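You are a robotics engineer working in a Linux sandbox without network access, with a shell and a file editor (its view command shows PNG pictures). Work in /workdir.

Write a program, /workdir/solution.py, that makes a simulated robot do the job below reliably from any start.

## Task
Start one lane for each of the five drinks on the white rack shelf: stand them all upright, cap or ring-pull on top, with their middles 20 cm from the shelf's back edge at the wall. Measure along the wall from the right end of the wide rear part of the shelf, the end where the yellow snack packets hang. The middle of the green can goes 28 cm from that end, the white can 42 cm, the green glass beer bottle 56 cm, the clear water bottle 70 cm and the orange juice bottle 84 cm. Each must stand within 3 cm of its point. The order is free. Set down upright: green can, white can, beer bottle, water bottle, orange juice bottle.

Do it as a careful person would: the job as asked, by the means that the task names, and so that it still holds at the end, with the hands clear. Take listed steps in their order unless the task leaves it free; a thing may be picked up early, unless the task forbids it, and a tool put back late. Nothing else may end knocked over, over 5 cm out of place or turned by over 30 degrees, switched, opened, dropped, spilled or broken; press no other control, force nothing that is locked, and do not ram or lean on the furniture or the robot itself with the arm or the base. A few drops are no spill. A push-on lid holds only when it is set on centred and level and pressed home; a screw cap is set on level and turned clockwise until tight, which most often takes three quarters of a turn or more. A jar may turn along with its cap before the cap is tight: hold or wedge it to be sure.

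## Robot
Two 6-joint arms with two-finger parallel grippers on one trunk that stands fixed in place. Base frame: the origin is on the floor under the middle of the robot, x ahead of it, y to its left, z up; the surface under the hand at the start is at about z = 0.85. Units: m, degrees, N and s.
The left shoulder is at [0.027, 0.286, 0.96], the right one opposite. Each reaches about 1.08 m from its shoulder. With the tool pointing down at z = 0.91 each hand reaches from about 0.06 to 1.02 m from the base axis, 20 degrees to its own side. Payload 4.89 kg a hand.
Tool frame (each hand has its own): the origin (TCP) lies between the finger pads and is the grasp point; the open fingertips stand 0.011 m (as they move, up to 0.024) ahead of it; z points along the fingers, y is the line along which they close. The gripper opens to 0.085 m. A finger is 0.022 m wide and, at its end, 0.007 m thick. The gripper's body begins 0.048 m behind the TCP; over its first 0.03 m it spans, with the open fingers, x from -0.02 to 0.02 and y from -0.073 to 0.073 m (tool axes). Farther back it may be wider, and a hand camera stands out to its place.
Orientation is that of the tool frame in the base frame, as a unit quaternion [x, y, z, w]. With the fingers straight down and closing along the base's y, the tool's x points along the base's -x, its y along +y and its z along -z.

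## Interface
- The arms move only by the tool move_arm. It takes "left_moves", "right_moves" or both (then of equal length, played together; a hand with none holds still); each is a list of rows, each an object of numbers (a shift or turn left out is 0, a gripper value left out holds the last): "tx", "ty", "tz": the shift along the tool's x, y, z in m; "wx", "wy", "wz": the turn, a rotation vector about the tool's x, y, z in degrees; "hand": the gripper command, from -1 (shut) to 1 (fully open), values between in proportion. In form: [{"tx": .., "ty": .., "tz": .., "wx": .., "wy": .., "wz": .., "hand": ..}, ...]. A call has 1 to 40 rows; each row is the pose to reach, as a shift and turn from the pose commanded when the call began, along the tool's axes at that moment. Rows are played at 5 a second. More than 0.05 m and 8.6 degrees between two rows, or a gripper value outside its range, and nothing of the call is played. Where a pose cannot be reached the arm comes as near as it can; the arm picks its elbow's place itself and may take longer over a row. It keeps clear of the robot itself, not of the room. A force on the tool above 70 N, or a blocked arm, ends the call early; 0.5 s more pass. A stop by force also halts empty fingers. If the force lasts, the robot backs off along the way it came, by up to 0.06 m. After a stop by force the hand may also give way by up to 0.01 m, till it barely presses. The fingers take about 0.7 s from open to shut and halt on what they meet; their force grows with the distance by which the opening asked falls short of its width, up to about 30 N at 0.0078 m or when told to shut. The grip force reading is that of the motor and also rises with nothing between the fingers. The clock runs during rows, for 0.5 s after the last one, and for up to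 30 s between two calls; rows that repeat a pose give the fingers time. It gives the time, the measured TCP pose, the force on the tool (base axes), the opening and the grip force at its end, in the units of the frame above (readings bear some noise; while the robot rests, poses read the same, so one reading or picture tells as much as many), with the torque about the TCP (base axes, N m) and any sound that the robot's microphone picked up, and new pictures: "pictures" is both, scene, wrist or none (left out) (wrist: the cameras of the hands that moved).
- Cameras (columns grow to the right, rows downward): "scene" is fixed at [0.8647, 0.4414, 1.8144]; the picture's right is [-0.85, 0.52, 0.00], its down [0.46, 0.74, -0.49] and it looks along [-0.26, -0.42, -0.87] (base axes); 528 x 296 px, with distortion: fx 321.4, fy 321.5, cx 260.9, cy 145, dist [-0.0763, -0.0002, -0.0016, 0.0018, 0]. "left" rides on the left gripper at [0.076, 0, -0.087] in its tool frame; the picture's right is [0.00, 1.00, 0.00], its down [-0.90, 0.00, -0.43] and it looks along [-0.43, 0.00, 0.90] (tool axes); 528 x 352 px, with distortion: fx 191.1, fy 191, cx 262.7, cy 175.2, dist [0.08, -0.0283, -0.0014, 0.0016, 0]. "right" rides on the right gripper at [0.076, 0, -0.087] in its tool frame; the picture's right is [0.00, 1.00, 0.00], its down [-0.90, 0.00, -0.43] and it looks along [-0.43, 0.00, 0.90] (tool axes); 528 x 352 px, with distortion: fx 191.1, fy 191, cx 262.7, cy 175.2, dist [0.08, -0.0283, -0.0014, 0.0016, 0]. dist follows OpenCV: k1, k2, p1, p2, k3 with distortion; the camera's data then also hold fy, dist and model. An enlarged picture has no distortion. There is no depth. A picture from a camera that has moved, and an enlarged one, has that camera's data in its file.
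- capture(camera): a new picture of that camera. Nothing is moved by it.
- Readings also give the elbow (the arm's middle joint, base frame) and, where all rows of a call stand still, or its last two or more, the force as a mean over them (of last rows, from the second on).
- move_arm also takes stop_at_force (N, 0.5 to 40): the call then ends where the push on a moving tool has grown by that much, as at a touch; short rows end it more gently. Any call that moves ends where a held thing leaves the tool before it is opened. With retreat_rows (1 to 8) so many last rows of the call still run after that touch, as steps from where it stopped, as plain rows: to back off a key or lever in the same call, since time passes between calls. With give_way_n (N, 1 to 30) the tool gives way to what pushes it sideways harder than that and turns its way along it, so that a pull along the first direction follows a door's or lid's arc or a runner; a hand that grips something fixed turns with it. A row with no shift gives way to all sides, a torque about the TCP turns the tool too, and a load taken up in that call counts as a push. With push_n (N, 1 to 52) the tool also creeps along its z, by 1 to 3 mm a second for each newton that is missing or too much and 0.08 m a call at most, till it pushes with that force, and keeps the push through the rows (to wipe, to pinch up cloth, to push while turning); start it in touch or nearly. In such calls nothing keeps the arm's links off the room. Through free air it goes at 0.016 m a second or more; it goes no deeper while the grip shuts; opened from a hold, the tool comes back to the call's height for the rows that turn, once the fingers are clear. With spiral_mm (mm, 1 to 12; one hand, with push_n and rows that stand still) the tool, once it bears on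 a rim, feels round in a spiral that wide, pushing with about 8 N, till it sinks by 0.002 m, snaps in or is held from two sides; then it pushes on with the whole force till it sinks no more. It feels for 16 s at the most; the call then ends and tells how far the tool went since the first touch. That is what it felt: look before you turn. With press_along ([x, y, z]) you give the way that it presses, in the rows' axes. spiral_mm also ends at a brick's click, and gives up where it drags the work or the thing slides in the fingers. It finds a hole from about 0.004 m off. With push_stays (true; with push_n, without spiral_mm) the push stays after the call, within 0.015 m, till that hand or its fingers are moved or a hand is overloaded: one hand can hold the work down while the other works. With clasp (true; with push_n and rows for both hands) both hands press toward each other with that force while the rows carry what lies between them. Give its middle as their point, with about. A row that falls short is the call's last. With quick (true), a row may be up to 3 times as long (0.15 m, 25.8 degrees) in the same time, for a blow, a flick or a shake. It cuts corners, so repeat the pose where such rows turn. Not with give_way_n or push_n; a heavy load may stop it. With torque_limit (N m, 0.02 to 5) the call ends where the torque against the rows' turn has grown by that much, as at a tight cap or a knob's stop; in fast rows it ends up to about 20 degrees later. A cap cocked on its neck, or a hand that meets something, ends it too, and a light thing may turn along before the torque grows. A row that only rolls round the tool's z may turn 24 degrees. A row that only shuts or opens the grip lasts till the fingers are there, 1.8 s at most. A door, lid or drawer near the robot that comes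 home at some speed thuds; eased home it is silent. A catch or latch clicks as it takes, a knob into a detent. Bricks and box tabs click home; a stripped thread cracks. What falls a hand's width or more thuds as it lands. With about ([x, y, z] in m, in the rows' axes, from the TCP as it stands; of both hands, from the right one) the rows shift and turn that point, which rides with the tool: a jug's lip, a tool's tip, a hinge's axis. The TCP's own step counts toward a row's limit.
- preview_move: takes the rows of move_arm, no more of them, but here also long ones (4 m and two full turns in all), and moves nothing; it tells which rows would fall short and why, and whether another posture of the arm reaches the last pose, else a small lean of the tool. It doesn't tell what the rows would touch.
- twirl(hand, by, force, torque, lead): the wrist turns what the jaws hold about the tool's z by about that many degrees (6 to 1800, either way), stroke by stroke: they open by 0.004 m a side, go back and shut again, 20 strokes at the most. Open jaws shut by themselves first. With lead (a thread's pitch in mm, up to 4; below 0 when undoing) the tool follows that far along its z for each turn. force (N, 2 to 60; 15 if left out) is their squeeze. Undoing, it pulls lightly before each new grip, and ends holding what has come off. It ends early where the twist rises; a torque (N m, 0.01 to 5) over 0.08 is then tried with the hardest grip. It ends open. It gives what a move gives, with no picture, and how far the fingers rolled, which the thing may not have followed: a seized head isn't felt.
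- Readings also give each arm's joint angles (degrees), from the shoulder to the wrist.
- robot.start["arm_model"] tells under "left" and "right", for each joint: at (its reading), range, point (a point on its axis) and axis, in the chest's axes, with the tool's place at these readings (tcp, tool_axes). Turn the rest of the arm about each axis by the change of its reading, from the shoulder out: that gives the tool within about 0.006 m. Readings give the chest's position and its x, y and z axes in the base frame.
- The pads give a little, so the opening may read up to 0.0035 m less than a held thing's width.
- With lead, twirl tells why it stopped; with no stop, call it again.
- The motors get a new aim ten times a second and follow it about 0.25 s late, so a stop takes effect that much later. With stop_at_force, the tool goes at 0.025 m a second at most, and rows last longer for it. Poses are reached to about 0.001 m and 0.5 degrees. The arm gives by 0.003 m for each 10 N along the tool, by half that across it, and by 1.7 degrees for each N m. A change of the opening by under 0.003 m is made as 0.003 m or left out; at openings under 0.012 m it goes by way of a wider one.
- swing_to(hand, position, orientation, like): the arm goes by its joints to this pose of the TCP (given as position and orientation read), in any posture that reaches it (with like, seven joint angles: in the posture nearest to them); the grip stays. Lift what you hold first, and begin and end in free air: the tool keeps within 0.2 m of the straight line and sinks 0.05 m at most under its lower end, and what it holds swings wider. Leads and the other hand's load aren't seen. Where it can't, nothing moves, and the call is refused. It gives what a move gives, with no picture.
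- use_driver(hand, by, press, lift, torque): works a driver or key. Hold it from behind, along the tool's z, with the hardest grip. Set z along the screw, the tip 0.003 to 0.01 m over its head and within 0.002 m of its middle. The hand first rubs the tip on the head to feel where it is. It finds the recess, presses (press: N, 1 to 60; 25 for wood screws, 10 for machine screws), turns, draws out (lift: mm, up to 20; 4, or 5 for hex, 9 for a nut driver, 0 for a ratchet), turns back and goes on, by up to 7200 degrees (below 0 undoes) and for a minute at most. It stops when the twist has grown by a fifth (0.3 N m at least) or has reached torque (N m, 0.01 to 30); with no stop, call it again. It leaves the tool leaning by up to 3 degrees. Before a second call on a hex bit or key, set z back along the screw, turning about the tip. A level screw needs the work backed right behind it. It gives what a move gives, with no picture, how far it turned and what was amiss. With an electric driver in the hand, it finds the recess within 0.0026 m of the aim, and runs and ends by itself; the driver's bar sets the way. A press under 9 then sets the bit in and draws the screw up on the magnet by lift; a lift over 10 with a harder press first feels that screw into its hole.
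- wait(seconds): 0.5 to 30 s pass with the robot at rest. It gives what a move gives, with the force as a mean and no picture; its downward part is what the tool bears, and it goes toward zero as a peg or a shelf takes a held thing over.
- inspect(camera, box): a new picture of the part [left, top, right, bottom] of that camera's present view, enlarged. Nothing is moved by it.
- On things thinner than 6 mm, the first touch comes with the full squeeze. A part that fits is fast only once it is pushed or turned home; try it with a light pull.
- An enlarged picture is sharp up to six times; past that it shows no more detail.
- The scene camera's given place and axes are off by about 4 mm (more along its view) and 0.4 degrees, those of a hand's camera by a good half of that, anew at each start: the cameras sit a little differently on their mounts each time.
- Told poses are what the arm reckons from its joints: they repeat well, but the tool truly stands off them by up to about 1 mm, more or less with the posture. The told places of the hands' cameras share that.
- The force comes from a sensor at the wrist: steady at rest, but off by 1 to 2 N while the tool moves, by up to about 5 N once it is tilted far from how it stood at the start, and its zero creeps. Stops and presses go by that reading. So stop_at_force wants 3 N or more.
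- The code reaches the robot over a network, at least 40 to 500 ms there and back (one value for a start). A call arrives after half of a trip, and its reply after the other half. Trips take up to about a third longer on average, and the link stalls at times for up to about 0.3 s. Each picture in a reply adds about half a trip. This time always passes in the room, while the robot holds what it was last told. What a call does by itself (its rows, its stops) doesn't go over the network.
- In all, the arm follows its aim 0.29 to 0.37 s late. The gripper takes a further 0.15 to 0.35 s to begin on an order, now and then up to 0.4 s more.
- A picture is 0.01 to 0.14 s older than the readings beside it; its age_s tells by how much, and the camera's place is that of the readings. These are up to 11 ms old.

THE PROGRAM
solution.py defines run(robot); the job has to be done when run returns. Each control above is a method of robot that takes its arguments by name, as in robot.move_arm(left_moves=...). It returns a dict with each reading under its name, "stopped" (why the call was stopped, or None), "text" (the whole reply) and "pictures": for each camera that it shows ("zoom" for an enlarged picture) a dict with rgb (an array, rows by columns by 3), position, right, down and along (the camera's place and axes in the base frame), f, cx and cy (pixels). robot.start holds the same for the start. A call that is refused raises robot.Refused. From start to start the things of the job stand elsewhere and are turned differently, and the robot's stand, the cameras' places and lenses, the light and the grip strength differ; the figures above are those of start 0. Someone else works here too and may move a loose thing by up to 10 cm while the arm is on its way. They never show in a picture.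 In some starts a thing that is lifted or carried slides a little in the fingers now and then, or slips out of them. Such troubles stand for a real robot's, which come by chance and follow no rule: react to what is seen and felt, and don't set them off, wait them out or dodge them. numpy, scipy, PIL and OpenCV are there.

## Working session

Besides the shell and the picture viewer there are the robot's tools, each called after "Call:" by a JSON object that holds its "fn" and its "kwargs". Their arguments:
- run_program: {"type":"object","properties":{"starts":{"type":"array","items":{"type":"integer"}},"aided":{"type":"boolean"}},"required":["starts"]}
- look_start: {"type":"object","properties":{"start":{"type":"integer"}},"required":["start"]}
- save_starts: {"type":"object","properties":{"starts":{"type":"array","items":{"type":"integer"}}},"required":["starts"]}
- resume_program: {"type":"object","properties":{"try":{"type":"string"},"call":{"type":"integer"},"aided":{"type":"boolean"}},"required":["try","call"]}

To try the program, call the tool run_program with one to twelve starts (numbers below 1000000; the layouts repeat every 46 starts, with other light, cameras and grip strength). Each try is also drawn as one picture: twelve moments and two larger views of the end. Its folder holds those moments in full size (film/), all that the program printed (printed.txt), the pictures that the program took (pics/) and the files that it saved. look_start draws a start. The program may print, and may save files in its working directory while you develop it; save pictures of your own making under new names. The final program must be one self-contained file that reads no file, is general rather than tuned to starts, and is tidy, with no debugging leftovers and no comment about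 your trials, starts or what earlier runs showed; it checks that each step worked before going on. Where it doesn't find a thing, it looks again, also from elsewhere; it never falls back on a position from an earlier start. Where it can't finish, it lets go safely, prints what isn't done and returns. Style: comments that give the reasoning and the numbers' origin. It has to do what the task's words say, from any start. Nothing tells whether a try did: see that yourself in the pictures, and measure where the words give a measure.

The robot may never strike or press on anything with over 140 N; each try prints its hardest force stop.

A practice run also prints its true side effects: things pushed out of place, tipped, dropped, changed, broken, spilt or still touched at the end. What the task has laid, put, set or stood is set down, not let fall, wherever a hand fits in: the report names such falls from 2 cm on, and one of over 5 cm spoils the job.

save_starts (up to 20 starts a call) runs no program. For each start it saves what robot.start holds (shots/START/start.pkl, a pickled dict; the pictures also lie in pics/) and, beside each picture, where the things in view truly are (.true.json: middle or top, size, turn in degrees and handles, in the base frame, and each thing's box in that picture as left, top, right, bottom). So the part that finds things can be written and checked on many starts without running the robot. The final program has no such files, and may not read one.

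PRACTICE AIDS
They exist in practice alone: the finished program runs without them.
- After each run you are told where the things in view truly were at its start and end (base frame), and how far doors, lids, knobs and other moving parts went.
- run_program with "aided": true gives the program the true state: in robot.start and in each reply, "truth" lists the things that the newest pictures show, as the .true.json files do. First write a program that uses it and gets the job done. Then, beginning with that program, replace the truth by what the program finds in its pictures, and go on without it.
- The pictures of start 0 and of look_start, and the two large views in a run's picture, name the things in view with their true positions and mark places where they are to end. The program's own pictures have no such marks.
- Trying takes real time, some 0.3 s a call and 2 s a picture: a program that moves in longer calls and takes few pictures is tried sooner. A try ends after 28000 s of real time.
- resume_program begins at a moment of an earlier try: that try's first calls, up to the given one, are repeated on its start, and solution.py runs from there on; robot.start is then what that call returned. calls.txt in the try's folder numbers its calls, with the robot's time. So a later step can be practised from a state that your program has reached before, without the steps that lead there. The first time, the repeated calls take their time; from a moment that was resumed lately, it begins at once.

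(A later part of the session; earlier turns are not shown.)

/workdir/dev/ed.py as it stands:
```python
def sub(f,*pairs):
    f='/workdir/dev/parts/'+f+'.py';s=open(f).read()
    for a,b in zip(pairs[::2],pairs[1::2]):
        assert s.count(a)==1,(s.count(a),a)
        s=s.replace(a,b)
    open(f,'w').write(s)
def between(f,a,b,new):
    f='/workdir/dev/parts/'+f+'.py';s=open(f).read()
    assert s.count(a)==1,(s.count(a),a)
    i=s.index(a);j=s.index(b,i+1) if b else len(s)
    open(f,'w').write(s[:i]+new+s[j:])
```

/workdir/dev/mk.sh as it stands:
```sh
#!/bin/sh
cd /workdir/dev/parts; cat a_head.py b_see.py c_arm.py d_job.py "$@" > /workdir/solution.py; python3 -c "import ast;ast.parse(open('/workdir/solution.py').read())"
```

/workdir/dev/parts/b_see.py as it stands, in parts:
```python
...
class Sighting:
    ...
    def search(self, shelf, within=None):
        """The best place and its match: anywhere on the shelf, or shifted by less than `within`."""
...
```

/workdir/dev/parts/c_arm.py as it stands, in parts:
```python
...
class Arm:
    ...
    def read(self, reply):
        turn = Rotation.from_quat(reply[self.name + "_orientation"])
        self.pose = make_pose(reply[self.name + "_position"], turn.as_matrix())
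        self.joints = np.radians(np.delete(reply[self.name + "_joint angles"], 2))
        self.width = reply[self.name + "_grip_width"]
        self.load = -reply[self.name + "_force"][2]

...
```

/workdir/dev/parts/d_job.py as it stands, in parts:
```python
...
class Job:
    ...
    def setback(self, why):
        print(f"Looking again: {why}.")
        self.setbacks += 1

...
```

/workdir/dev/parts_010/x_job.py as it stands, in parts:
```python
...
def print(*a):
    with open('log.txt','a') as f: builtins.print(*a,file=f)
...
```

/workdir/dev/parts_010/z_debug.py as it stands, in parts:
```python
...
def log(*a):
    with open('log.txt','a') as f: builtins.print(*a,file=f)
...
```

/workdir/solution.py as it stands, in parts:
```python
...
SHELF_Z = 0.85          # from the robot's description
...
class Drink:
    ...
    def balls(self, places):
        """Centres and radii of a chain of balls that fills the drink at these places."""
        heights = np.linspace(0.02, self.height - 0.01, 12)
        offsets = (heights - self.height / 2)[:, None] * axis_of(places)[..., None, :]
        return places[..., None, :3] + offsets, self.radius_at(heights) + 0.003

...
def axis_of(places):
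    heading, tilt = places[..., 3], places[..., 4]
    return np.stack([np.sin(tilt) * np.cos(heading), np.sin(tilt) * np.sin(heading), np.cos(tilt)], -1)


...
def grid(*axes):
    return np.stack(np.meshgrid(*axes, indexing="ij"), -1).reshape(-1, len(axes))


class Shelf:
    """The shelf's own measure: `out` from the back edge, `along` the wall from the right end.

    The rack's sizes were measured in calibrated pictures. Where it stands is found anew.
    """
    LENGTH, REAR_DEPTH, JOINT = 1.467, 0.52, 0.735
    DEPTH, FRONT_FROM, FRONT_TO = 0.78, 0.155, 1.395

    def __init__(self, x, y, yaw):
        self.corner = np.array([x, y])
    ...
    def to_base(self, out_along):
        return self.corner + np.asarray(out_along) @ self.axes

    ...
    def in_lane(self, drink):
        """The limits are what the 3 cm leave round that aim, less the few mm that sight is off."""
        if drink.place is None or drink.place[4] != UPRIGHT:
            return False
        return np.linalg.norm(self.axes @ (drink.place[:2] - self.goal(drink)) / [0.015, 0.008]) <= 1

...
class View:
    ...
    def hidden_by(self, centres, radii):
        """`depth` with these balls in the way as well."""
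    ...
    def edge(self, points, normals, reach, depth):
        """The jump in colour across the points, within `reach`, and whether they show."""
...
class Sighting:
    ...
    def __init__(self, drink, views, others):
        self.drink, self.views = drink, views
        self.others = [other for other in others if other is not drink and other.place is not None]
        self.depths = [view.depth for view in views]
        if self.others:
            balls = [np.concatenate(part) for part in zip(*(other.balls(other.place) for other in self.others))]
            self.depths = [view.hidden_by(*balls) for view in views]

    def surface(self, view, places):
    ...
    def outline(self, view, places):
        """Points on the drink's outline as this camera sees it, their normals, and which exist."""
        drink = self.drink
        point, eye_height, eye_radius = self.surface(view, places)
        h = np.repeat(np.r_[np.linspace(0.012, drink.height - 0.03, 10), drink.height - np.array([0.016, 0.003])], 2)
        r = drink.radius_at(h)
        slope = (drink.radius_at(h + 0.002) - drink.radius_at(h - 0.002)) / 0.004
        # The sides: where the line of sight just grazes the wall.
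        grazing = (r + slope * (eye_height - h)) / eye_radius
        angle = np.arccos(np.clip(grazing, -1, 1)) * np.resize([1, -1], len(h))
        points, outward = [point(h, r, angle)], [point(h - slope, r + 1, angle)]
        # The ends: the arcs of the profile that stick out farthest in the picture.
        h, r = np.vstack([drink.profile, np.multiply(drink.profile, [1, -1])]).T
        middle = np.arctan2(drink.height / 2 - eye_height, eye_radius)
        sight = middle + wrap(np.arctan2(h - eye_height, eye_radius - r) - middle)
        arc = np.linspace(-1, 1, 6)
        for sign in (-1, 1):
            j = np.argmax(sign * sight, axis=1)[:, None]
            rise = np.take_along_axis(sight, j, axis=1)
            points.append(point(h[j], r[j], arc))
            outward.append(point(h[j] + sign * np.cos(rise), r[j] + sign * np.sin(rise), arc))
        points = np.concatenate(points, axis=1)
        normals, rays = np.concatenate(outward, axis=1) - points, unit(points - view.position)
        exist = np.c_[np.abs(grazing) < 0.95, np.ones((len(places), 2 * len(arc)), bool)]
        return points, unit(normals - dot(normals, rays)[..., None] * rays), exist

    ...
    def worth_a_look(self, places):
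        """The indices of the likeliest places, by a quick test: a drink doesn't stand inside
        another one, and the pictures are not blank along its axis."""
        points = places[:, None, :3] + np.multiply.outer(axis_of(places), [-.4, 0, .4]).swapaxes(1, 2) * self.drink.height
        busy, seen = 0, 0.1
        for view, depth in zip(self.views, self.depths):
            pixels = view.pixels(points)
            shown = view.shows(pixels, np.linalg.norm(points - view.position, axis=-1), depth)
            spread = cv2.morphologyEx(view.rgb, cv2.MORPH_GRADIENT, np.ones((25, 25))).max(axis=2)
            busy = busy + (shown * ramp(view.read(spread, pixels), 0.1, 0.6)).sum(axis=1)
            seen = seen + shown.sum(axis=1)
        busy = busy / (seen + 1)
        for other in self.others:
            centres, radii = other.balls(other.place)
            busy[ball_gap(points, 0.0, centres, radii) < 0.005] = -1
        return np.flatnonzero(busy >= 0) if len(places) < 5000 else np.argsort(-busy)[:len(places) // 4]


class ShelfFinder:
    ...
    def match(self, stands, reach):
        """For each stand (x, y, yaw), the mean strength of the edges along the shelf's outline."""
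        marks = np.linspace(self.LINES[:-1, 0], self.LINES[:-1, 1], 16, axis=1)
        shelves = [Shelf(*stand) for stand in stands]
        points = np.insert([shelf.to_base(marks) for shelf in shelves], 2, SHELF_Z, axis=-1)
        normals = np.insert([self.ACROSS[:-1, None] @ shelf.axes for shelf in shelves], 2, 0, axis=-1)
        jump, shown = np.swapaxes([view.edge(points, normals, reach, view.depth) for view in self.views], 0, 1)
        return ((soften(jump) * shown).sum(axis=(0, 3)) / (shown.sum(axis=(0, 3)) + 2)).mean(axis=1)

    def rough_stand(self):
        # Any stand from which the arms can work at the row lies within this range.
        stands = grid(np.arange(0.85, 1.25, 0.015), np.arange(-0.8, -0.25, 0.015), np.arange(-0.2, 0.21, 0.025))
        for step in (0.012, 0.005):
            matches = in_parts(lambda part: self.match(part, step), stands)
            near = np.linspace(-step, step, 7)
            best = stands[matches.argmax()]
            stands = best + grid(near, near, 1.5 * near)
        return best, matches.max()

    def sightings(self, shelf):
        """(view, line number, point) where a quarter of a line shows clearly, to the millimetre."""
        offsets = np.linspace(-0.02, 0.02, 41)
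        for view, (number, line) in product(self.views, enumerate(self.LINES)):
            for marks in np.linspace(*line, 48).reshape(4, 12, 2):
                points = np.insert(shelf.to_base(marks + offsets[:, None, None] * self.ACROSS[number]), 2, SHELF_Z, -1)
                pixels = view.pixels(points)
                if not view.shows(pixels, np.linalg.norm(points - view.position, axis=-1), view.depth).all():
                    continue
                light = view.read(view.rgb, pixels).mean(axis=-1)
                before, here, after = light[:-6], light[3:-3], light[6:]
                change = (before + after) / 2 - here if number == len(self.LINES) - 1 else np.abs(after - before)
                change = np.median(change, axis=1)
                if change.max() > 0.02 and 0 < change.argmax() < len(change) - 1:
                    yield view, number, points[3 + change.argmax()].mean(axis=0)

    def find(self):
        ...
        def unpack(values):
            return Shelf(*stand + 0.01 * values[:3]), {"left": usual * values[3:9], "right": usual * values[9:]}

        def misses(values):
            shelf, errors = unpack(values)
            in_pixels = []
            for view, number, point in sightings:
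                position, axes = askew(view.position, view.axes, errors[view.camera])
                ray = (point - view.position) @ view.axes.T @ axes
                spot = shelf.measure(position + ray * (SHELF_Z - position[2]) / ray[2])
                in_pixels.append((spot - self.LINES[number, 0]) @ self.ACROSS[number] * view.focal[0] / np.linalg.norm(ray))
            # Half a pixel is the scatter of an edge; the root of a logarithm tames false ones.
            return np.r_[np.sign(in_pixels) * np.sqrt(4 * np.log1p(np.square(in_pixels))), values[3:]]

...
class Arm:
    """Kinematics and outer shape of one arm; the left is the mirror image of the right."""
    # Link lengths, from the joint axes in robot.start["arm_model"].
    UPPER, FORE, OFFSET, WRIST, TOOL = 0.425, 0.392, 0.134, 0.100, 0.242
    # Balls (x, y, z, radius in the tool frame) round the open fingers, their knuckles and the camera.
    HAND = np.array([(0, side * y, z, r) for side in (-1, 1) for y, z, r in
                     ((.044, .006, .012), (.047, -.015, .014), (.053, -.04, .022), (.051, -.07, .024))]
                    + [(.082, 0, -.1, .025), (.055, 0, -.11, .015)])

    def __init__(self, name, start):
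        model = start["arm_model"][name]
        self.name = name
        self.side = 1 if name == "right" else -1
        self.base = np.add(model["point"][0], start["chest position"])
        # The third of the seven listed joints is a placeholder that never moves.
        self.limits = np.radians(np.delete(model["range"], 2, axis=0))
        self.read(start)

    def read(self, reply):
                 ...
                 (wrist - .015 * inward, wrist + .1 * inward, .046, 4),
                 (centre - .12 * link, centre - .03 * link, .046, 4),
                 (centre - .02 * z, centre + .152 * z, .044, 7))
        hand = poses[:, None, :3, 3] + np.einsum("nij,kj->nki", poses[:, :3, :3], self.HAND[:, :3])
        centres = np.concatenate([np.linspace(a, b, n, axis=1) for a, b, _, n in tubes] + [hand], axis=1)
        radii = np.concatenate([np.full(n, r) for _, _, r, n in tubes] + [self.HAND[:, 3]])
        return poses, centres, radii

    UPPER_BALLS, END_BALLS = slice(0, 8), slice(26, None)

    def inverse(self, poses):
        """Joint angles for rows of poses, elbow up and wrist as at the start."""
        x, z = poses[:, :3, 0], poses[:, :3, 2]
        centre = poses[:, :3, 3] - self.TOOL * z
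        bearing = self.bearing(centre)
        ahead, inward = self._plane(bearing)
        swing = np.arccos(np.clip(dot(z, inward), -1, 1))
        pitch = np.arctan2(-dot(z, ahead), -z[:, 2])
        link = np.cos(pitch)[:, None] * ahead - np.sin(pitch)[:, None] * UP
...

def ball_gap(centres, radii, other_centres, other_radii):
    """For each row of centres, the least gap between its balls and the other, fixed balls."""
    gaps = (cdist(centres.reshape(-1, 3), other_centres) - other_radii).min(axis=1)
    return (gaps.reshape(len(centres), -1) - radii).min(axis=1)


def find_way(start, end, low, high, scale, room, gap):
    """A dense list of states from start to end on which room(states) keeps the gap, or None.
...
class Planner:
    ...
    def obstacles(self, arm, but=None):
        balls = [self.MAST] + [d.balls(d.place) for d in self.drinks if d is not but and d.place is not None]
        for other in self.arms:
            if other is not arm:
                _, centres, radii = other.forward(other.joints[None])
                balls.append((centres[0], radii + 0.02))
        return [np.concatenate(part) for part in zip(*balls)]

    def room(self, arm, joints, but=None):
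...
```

```bash
cd /workdir/runs && for d in 012_start92 012_start94 012_start99 012_start101 012_start104; do echo "== $d"; grep -E "MOVE|FAULT|PRINT" $d/log.txt | cut -c1-62 | sed 's/Looking again: //'; done; grep -B6 "no sight" 012_start92/log.txt; grep -B8 "isn't in front" 012_start104/log.txt
```

```text
== 012_start92
FAULT steep True
MOVE 12 orange juice bottle left pitch 60.0 gap 0.025 [ 0.506 
FAULT drop
PRINT the orange juice bottle slid in the finge
FAULT belief water bottle [ 0.071 -0.029  0.     0.241  0.   ]
MOVE 42 water bottle left pitch 60.0 gap 0.025 [ 0.388  0.107 
PRINT the water bottle has been moved.
FAULT belief beer bottle [-0.04  -0.068  0.     0.234  0.   ]
MOVE 60 beer bottle right pitch 60.0 gap 0.025 [ 0.456 -0.189 
PRINT the beer bottle has been moved.
MOVE 78 green can right pitch 40.0 gap 0.025 [ 0.75  -0.363  0
MOVE 122 green can right pitch 80.0 gap 0.025 [ 0.625 -0.232  
FAULT drop
PRINT the green can slid in the fingers or touc
MOVE 153 orange juice bottle left pitch 60.0 gap 0.025 [ 0.563
FAULT drop
PRINT the orange juice bottle slid in the finge
PRINT no sight of the water bottle.
MOVE 197 white can left pitch 40.0 gap 0.025 [ 0.709 -0.128  0
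MOVE 245 white can right pitch 80.0 gap 0.025 [ 0.68  -0.114  
MOVE 276 water bottle left pitch 60.0 gap 0.025 [ 0.317  0.137
MOVE 326 beer bottle right pitch 60.0 gap 0.025 [ 0.495 -0.122
MOVE 364 green can right pitch 60.0 gap 0.025 [ 0.661 -0.289  
MOVE 396 orange juice bottle left pitch 60.0 gap 0.025 [ 0.677
PRINT All five drinks stand upright at the heads of their lane
== 012_start94
FAULT steep True
MOVE 12 orange juice bottle left pitch 60.0 gap 0.025 [0.552 0
FAULT drop
PRINT the orange juice bottle slid in the finge
FAULT belief water bottle [-0.082 -0.02   0.    -0.254  0.   ]
MOVE 44 water bottle left pitch 60.0 gap 0.025 [ 0.481 -0.042 
PRINT the water bottle has been moved.
MOVE 62 beer bottle left pitch 60.0 gap 0.025 [ 0.434 -0.143  
MOVE 113 white can right pitch 25.0 gap 0.025 [ 0.661 -0.174  
FAULT drop
PRINT the white can slipped out of the fingers.
MOVE 143 green can right pitch 40.0 gap 0.025 [ 0.704 -0.413  
FAULT drop
PRINT the green can slipped out of the fingers.
MOVE 170 orange juice bottle left pitch 60.0 gap 0.025 [ 0.665
MOVE 200 water bottle left pitch 60.0 gap 0.025 [ 0.564 -0.022
MOVE 240 white can right pitch 40.0 gap 0.025 [ 0.651 -0.138  
MOVE 278 white can right pitch 60.0 gap 0.025 [ 0.641 -0.165  
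PRINT the white can didn't come up with the han
MOVE 301 green can right pitch 40.0 gap 0.025 [ 0.691 -0.386  
FAULT belief green can [-0.039 -0.019  0.     0.044  0.   ]
MOVE 344 green can right pitch 60.0 gap 0.025 [ 0.6   -0.303  
PRINT the green can has been moved.
MOVE 362 white can right pitch 80.0 gap 0.025 [ 0.641 -0.166  
MOVE 393 green can right pitch 60.0 gap 0.025 [ 0.64  -0.286  
PRINT All five drinks stand upright at the heads of their lane
== 012_start99
FAULT steep False
MOVE 12 orange juice bottle left pitch 60.0 gap 0.025 [0.773 0
FAULT drop
PRINT the orange juice bottle slid in the finge
FAULT belief beer bottle [-0.011 -0.056  0.     0.466  0.   ]
MOVE 41 beer bottle left pitch 60.0 gap 0.025 [ 0.761  0.149  
PRINT the beer bottle has been moved.
FAULT belief white can [ 0.065 -0.018  0.     0.042  0.   ]
MOVE 59 white can right pitch 25.0 gap 0.025 [ 0.725 -0.093  0
PRINT the white can has been moved.
MOVE 77 green can right pitch 25.0 gap 0.025 [ 0.703 -0.312  0
MOVE 122 green can right pitch 60.0 gap 0.025 [ 0.578 -0.183  
FAULT drop
PRINT the green can slid in the fingers or touc
MOVE 151 beer bottle left pitch 60.0 gap 0.025 [ 0.772  0.205 
FAULT drop
PRINT the beer bottle slid in the fingers or to
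MOVE 179 white can left pitch 25.0 gap 0.025 [ 0.666 -0.079  0
MOVE 225 white can right pitch 80.0 gap 0.025 [ 0.64  -0.065  
MOVE 256 green can right pitch 60.0 gap 0.025 [ 0.576 -0.183  
PRINT the green can slid in the fingers or touc
MOVE 282 beer bottle left pitch 60.0 gap 0.025 [ 0.776  0.188 
MOVE 312 water bottle left pitch 60.0 gap 0.025 [0.376 0.421 0
MOVE 354 green can right pitch 60.0 gap 0.025 [ 0.59  -0.185  
PRINT All five drinks stand upright at the heads of their lane
== 012_start101
FAULT steep False
MOVE 12 orange juice bottle left pitch 60.0 gap 0.025 [0.618 0
MOVE 46 water bottle right pitch 60.0 gap 0.025 [0.609 0.135 0
MOVE 78 beer bottle right pitch 60.0 gap 0.025 [ 0.4   -0.095 
MOVE 120 white can right pitch 25.0 gap 0.025 [ 0.658 -0.176  
FAULT drop
PRINT the white can slipped out of the fingers.
MOVE 150 green can right pitch 25.0 gap 0.025 [ 0.699 -0.414  
MOVE 194 green can right pitch 60.0 gap 0.025 [ 0.574 -0.286  
MOVE 232 white can right pitch 25.0 gap 0.025 [ 0.644 -0.148  
FAULT drop
PRINT the white can slipped out of the fingers.
MOVE 260 white can right pitch 25.0 gap 0.025 [ 0.639 -0.133  
FAULT belief white can [-0.03   0.017  0.     0.063  0.   ]
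MOVE 298 white can right pitch 60.0 gap 0.025 [ 0.602 -0.086  
PRINT the white can has been moved.
MOVE 316 white can right pitch 60.0 gap 0.025 [ 0.631 -0.104  
FAULT drop
PRINT the white can slid in the fingers or touc
MOVE 348 white can right pitch 60.0 gap 0.025 [ 0.721 -0.146  
PRINT All five drinks stand upright at the heads of their lane
== 012_start104
FAULT steep True
FAULT belief orange juice bottle [-0.002 -0.035  0.     0.287 
MOVE 12 orange juice bottle left pitch 60.0 gap 0.025 [ 0.534 
PRINT the orange juice bottle has been moved.
MOVE 30 water bottle left pitch 80.0 gap 0.025 [ 0.642  0.215 
MOVE 61 beer bottle right pitch 60.0 gap 0.025 [ 0.433 -0.022 
FAULT drop
PRINT the beer bottle slid in the fingers or to
MOVE 91 green can right pitch 40.0 gap 0.025 [ 0.702 -0.362  0
FAULT belief green can [ 0.056 -0.036  0.     0.414  0.   ]
MOVE 134 green can right pitch 60.0 gap 0.025 [ 0.635 -0.267  
PRINT the green can isn't in front of the hand.
MOVE 152 orange juice bottle left pitch 60.0 gap 0.025 [ 0.536
FAULT drop
PRINT the orange juice bottle slid in the finge
MOVE 181 beer bottle left pitch 60.0 gap 0.025 [ 0.478  0.01  
FAULT drop
PRINT the beer bottle slid in the fingers or to
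MOVE 213 green can right pitch 60.0 gap 0.025 [ 0.579 -0.231  
MOVE 250 orange juice bottle left pitch 60.0 gap 0.025 [ 0.566
MOVE 284 beer bottle left pitch 60.0 gap 0.025 [ 0.569  0.041 
MOVE 318 white can right pitch 40.0 gap 0.025 [ 0.66  -0.123  
MOVE 358 white can right pitch 80.0 gap 0.025 [ 0.637 -0.111  
PRINT the green can has been moved.
MOVE 376 white can right pitch 80.0 gap 0.025 [ 0.635 -0.112  
PRINT All five drinks stand upright at the heads of their lane
PRINT Looking again: the orange juice bottle slid in the fingers or touched something.
 SURVEY white m 0.65 at 0.710 -0.127 h 130 tilt 90 err -3 -0 truetilt 90
 SURVEY water m 0.29 at 0.675 0.260 h 0 tilt 0 err 355 124 truetilt 0
 SURVEY beer  m 0.66 at 0.496 -0.121 h 0 tilt 0 err -3 1 truetilt 0
 SURVEY green m 0.57 at 0.661 -0.288 h 0 tilt 0 err -3 2 truetilt 0
 SURVEY orang m 0.65 at 0.678 0.253 h 0 tilt 0 err -3 3 truetilt 0
PRINT Looking again: no sight of the water bottle.
 SURVEY beer  m 0.69 at 0.480 0.011 h 0 tilt 0 err -1 1 truetilt 0
FAULT belief green can [ 0.056 -0.036  0.     0.414  0.   ]
MOVE 134 green can right pitch 60.0 gap 0.025 [ 0.635 -0.267  0.934  0.034  0.   ] [ 0.803 -0.274  0.934  0.016  0.   ] cpu 82
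   NEAR water m 0.47 at 0.802 0.142 h 0 tilt 0 err -3 1 truetilt 0
   NEAR white m 0.55 at 0.665 -0.129 h 131 tilt 90 err 2 -2 truetilt 90
   NEAR green m 0.33 at 0.578 -0.233 h 0 tilt 0 err -2 1 truetilt 0
   NEAR orang m 0.52 at 0.536 0.191 h 0 tilt 0 err -3 4 truetilt 0
   NEAR beer  m 0.65 at 0.480 0.011 h 0 tilt 0 err -1 1 truetilt 0
PRINT Looking again: the green can isn't in front of the hand.
```

```bash
cd /workdir/runs && grep -A14 "MOVE 278" 012_start94/log.txt | cut -c1-150 | grep -v NEAR; grep -A16 "MOVE 256" 012_start99/log.txt | cut -c1-150 | grep -v NEAR;  grep -B6 -A12 "MOVE 358" 012_start104/log.txt | cut -c1-150; grep water 012_start92/log.txt | cut -c1-100 | head -24
```

```text
MOVE 278 white can right pitch 60.0 gap 0.025 [ 0.641 -0.165  0.934  0.2    0.   ] [ 0.805 -0.185  0.934  0.395  0.   ] cpu 147
   285 t 713.8 right [0.6415, -0.1649, 0.9915] w 0.0656 F [0.6, 1.1, -0.3] 
   286 t 715.9 right [0.6422, -0.1655, 1.0107] w 0.066 F [0.1, 0.8, -0.9] 
PRINT Looking again: the white can didn't come up with the hand.
 SURVEY beer  m 0.67 at 0.802 -0.042 h 0 tilt 0 err 0 1 truetilt 0
 SURVEY orang m 0.65 at 0.800 0.236 h 0 tilt 0 err -2 1 truetilt 0
 SURVEY water m 0.56 at 0.802 0.096 h -14 tilt 0 err -2 1 truetilt 0
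 SURVEY green m 0.61 at 0.691 -0.386 h 119 tilt 90 err -2 2 truetilt 90
 SURVEY white m 0.72 at 0.641 -0.165 h 11 tilt 0 err 0 1 truetilt 0
MOVE 256 green can right pitch 60.0 gap 0.025 [ 0.576 -0.183  0.934  0.193  0.   ] [ 0.803 -0.224  0.934  0.082  0.   ] cpu 143
   263 t 602.8 right [0.5777, -0.1822, 0.9912] w 0.0661 F [-1.2, -1.8, 1.9] 
   264 t 604.8 right [0.5777, -0.182, 1.0108] w 0.0661 F [-0.2, -0.1, -3.7] 
   265 t 606.4 right [0.5912, -0.1853, 1.0112] w 0.0668 F [-0.6, -0.3, 1.1] stopped in row 4 (right hand): the force on the tool changed by as much as
   266 t 607.8 right [0.5908, -0.1853, 1.0116] w 0.0661 F [-0.9, -0.8, 1.5] stopped in row 4 (right hand): the force on the tool changed by as much as
   267 t 609.5 right [0.5908, -0.1853, 1.0116] w 0.0661 F [0.5, -1.4, 3.9] 
PRINT Looking again: the green can slid in the fingers or touched something.
 SURVEY water m 0.59 at 0.376 0.422 h 0 tilt 0 err -0 1 truetilt 0
 SURVEY orang m 0.61 at 0.802 0.342 h 0 tilt 0 err -2 -0 truetilt 0
 SURVEY white m 0.64 at 0.802 -0.083 h 0 tilt 0 err -1 2 truetilt 0
 SURVEY beer  m 0.64 at 0.776 0.188 h 0 tilt 0 err -1 1 truetilt 0
   343 t 795.8 right [0.6236, -0.1172, 0.9331] w 0.0655 F [-2.0, -0.3, -1.1] 
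 SURVEY water m 0.49 at 0.803 0.143 h 0 tilt 0 err -2 2 truetilt 0
 SURVEY white m 0.70 at 0.637 -0.111 h 0 tilt 0 err 0 2 truetilt 0
 SURVEY green m 0.61 at 0.802 -0.272 h 0 tilt 0 err -0 2 truetilt 0
 SURVEY orang m 0.64 at 0.803 0.288 h 0 tilt 0 err -2 4 truetilt 0
 SURVEY beer  m 0.70 at 0.805 0.002 h 0 tilt 0 err -1 2 truetilt 0
MOVE 358 white can right pitch 80.0 gap 0.025 [ 0.637 -0.111  0.934  0.286  0.   ] [ 0.803 -0.134  0.934  0.722  0.   ] cpu 191
   NEAR water m 0.47 at 0.800 0.145 h 0 tilt 0 err -5 4 truetilt 0
   NEAR white m 0.75 at 0.636 -0.112 h 0 tilt 0 err -1 1 truetilt 0
   NEAR green m 0.46 at 0.842 -0.297 h -180 tilt 180 err 40 -23 truetilt 0
PRINT Looking again: the green can has been moved.
 SURVEY water m 0.50 at 0.802 0.142 h 0 tilt 0 err -3 1 truetilt 0
 SURVEY green m 0.61 at 0.801 -0.273 h 0 tilt 0 err -1 1 truetilt 0
 SURVEY orang m 0.64 at 0.801 0.285 h 0 tilt 0 err -4 1 truetilt 0
 SURVEY beer  m 0.70 at 0.804 0.001 h 0 tilt 0 err -2 1 truetilt 0
 SURVEY white m 0.70 at 0.635 -0.112 h 0 tilt 0 err -2 1 truetilt 0
MOVE 376 white can right pitch 80.0 gap 0.025 [ 0.635 -0.112  0.934  0.285  0.   ] [ 0.803 -0.134  0.934  0.722  0.   ] cpu 206
   NEAR water m 0.39 at 0.801 0.144 h 0 tilt 0 err -4 3 truetilt 0
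   NEAR green m 0.63 at 0.803 -0.273 h 0 tilt 0 err 1 1 truetilt 0
 SURVEY water m 0.52 at 0.317 0.137 h 0 tilt 0 err -3 1 truetilt 0
   NEAR water m 0.58 at 0.317 0.135 h 0 tilt 0 err -3 -1 truetilt 0
 SURVEY water m 0.63 at 0.317 0.135 h 0 tilt 0 err -3 -1 truetilt 0
FAULT belief water bottle [ 0.071 -0.029  0.     0.241  0.   ]
MOVE 42 water bottle left pitch 60.0 gap 0.025 [ 0.388  0.107  0.958 -0.463  0.   ] [ 0.851  0.145  
   NEAR water m 0.57 at 0.318 0.138 h 0 tilt 0 err -2 2 truetilt 0
PRINT Looking again: the water bottle has been moved.
 SURVEY water m 0.27 at 0.317 0.140 h 0 tilt 0 err -3 4 truetilt 0
 SURVEY water m 0.53 at 0.317 0.137 h 0 tilt 0 err -3 1 truetilt 0
   NEAR water m 0.40 at 0.316 0.138 h 0 tilt 0 err -4 2 truetilt 0
 SURVEY water m 0.50 at 0.317 0.137 h 0 tilt 0 err -3 1 truetilt 0
   NEAR water m 0.34 at 0.316 0.139 h 0 tilt 0 err -4 3 truetilt 0
 SURVEY water m 0.63 at 0.316 0.132 h 0 tilt 0 err -4 -4 truetilt 0
   NEAR water m 0.64 at 0.316 0.133 h 0 tilt 0 err -4 -3 truetilt 0
 SURVEY water m 0.29 at 0.675 0.260 h 0 tilt 0 err 355 124 truetilt 0
PRINT Looking again: no sight of the water bottle.
 SURVEY water m 0.52 at 0.317 0.137 h 0 tilt 0 err -3 1 truetilt 0
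   NEAR water m 0.60 at 0.316 0.134 h 0 tilt 0 err -4 -2 truetilt 0
 SURVEY water m 0.54 at 0.317 0.137 h 0 tilt 0 err -3 1 truetilt 0
   NEAR water m 0.32 at 0.317 0.139 h 0 tilt 0 err -3 3 truetilt 0
 SURVEY water m 0.53 at 0.317 0.137 h 0 tilt 0 err -3 1 truetilt 0
MOVE 276 water bottle left pitch 60.0 gap 0.025 [ 0.317  0.137  0.958 -0.475  0.   ] [ 0.851  0.145 
   NEAR water m 0.45 at 0.317 0.139 h 0 tilt 0 err -3 3 truetilt 0
   NEAR water m 0.41 at 0.318 0.139 h -27 tilt 0 err -2 3 truetilt 0
```

```bash
cd /workdir/runs && python3 - <<'EOF'
import json,glob,re,numpy as np
L={'green':('lager can',.28),'white':('wheat beer can',.42),'beer':('beer bottle',.56),'water':('water bottle',.70),'orang':('orange juice bottle',.84)}
seen={k:[] for k in L};tru={k:[] for k in L}
for d in sorted(glob.glob('01[012]_*')):
    T={}
    for l in open(d+'/rec.jsonl'):
        for t in json.loads(l).get('truth') or []: T[t['name']]=t
    X,Y=T['white rack worktop']['top'][:2];log=open(d+'/log.txt').read()
    s=np.array([float(v) for v in re.search(r'SHELF \[(.*)\]',log).group(1).split()]).reshape(2,2)
    for k,(n,l) in L.items():
        x,y=map(float,re.findall(r'SURVEY %s +m \S+ at (\S+) (\S+)'%k,log)[-1])
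        aim=np.array([X+.195,Y-.795+l]);e=s[0]+(s[1]-s[0])*(l-.28)/.56
        seen[k].append(1000*([x,y]-aim)-e);tru[k].append(1000*(T[n]['centre'][:2]-aim))
for k in L:
    s,t=np.array(seen[k]),np.array(tru[k])
    print(k,len(s),'seen mean',s.mean(0).round(1),'max',abs(s).max(0).round(1),'| true mean',t.mean(0).round(1),'| true-seen max',abs(t-s).max(0).round(1),'| to mark',np.hypot(*(t+[-5,15]).T).max().round(1),'to board reading',np.hypot(*(t+[5,-20]).T).max().round(1))
EOF
cd /workdir/dev; awk 'length>110{print FILENAME":"FNR": "length}' parts/[a-d]_*.py
```

```text
green 24 seen mean [-2.1  0. ] max [5.1 3.1] | true mean [-3.5 -0.7] | true-seen max [4.1 2.1] | to mark 20.1 to board reading 23.2
white 24 seen mean [-1.5 -0.6] max [5.3 5.5] | true mean [-2.3 -0.8] | true-seen max [2.4 1.4] | to mark 18.4 to board reading 25.1
beer 24 seen mean [-0.2 -0.6] max [8.  5.3] | true mean [-0.3 -1. ] | true-seen max [2.2 1.4] | to mark 20.8 to board reading 25.7
water 24 seen mean [-0.8 -0.4] max [3.4 5.2] | true mean [ 0.4 -0.5] | true-seen max [2.3 1.4] | to mark 18.0 to board reading 24.5
orang 24 seen mean [-1.3 -0.4] max [5.3 6.2] | true mean [-0.2 -0.6] | true-seen max [2.4 1.6] | to mark 22.8 to board reading 25.0
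parts/b_see.py:135: 112
parts/b_see.py:157: 117
parts/b_see.py:291: 122
parts/b_see.py:328: 111
parts/b_see.py:333: 112
parts/b_see.py:346: 119
parts/b_see.py:352: 113
parts/b_see.py:368: 112
parts/b_see.py:377: 124
```

```bash
cd /workdir/dev && cat > /tmp/e3.py <<'EOF'
import sys; sys.path.insert(0,'/workdir/dev')
from ed import *
sub('a_head','/ [0.015, 0.008]) <= 1','/ [0.012, 0.007]) <= 1')
sub('b_see',
'''            balls = [np.concatenate(part) for part in zip(*(other.balls(other.place) for other in self.others))]
            self.depths = [view.hidden_by(*balls) for view in views]
''','''            balls = joined(other.balls(other.place) for other in self.others)
            self.depths = [view.hidden_by(*balls) for view in views]
''',
'''        h = np.repeat(np.r_[np.linspace(0.012, drink.height - 0.03, 10), drink.height - np.array([0.016, 0.003])], 2)
''','''        on_body, on_cap = np.linspace(0.012, drink.height - 0.03, 10), drink.height - np.array([0.016, 0.003])
        h = np.repeat(np.r_[on_body, on_cap], 2)
''',
'''        points = places[:, None, :3] + np.multiply.outer(axis_of(places), [-.4, 0, .4]).swapaxes(1, 2) * self.drink.height
''','''        offsets = self.drink.height * np.array([[-0.4], [0], [0.4]])
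        points = places[:, None, :3] + offsets * axis_of(places)[:, None]
''',
'''        jump, shown = np.swapaxes([view.edge(points, normals, reach, view.depth) for view in self.views], 0, 1)
''','''        jump, shown = np.stack([view.edge(points, normals, reach, view.depth) for view in self.views], 1)
''',
'''        stands = grid(np.arange(0.85, 1.25, 0.015), np.arange(-0.8, -0.25, 0.015), np.arange(-0.2, 0.21, 0.025))
''','''        stands = grid(np.arange(0.85, 1.25, 0.015), np.arange(-0.8, -0.25, 0.015),
                      np.arange(-0.2, 0.21, 0.025))
''',
'''                points = np.insert(shelf.to_base(marks + offsets[:, None, None] * self.ACROSS[number]), 2, SHELF_Z, -1)
''','''                spots = shelf.to_base(marks + offsets[:, None, None] * self.ACROSS[number])
                points = np.insert(spots, 2, SHELF_Z, axis=-1)
''',
'''                change = (before + after) / 2 - here if number == len(self.LINES) - 1 else np.abs(after - before)
                change = np.median(change, axis=1)
''','''                darker, step = (before + after) / 2 - here, np.abs(after - before)
                change = np.median(darker if number == len(self.LINES) - 1 else step, axis=1)
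''',
'''            return Shelf(*stand + 0.01 * values[:3]), {"left": usual * values[3:9], "right": usual * values[9:]}
''','''            errors = {"left": usual * values[3:9], "right": usual * values[9:]}
            return Shelf(*stand + 0.01 * values[:3]), errors
''',
'''                in_pixels.append((spot - self.LINES[number, 0]) @ self.ACROSS[number] * view.focal[0] / np.linalg.norm(ray))
''','''                off_line = (spot - self.LINES[number, 0]) @ self.ACROSS[number]
                in_pixels.append(off_line * view.focal[0] / np.linalg.norm(ray))
''')
gap='''def ball_gap(centres, radii, other_centres, other_radii):
    """For each row of centres, the least gap between its balls and the other, fixed balls."""
    gaps = (cdist(centres.reshape(-1, 3), other_centres) - other_radii).min(axis=1)
    return (gaps.reshape(len(centres), -1) - radii).min(axis=1)


'''
sub('c_arm',gap,'',
'''        return [np.concatenate(part) for part in zip(*balls)]
''','''        return joined(balls)
''',
'''    UPPER_BALLS, END_BALLS = slice(0, 8), slice(26, None)

''','',
'''(.055, 0, -.11, .015)])
''','''(.055, 0, -.11, .015)])
    # Of the balls that `forward` gives: the upper arm, and the last wrist housing with the hand.
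    UPPER_BALLS, END_BALLS = slice(0, 8), slice(26, None)
''')
sub('a_head','''class Shelf:
''','''def joined(balls):
    """Several (centres, radii) as one."""
    return [np.concatenate(part) for part in zip(*balls)]


'''+gap+'''class Shelf:
''')
EOF
python3 /tmp/e3.py && ./mk.sh && awk 'length>110' ../solution.py; grep -n -B3 -A1 '^# -----' ../solution.py | cut -c1-90; python3 -m pyflakes ../solution.py 2>&1 | head; grep -n -i -E "truth|open\(|debug|trial|earlier|runs? " ../solution.py; sed -n '/def edge/,/^class/p' ../solution.py; wc ../solution.py
```

```text
21-from scipy.spatial.distance import cdist
22-from scipy.spatial.transform import Rotation, Slerp
23-
24:# ---------------------------------------------------------------- the job and its thin
25-
--
98-    """A step didn't work out; the job looks again and goes on from what it sees."""
99-
100-
101:# ---------------------------------------------------------------- geometry
102-
--
201-        return np.minimum(out - 0.05 * (points[..., 2] > SHELF_Z + 0.12), ends)
202-
203-
204:# ---------------------------------------------------------------- seeing
205-
--
590-        return unpack(least_squares(misses, np.zeros(15)).x)
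591-
592-
593:# ---------------------------------------------------------------- the arms
594-
--
678-        return inside.all(axis=1) & (joints[:, 2] > np.radians(18)) & (np.sin(joints[:
679-
680-
681:# ---------------------------------------------------------------- planning
682-
--
875-        return first(self.plan(drink, spot, drink.place[4], TIGHT) for spot in spots[:
876-
877-
878:# ---------------------------------------------------------------- moving
879-
--
936-            raise Trouble(stopped)
937-
938-
939:# ---------------------------------------------------------------- the job
940-
python3.13: No module named pyflakes
35:    """Heights run from the foot. Shapes and colours are read off enlarged side views."""
326:    """Compares a drink's shape and colours, at many trial places at once, with a set of views."""
    def edge(self, points, normals, reach, depth):
        """The jump in colour across the points, within `reach`, and whether they show."""
        rays = points - self.position
        distances = np.linalg.norm(rays, axis=-1)
        step = normals * np.maximum(reach, distances / self.focal[0])[..., None]
        inner, outer = self.pixels(points - step), self.pixels(points + step)
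        jump = np.linalg.norm(self.read(self.rgb, inner) - self.read(self.rgb, outer), axis=-1)
        return jump, self.shows(inner, distances, depth) & self.shows(outer, distances, depth)


class Sighting:
 1160  7479 60553 ../solution.py
```

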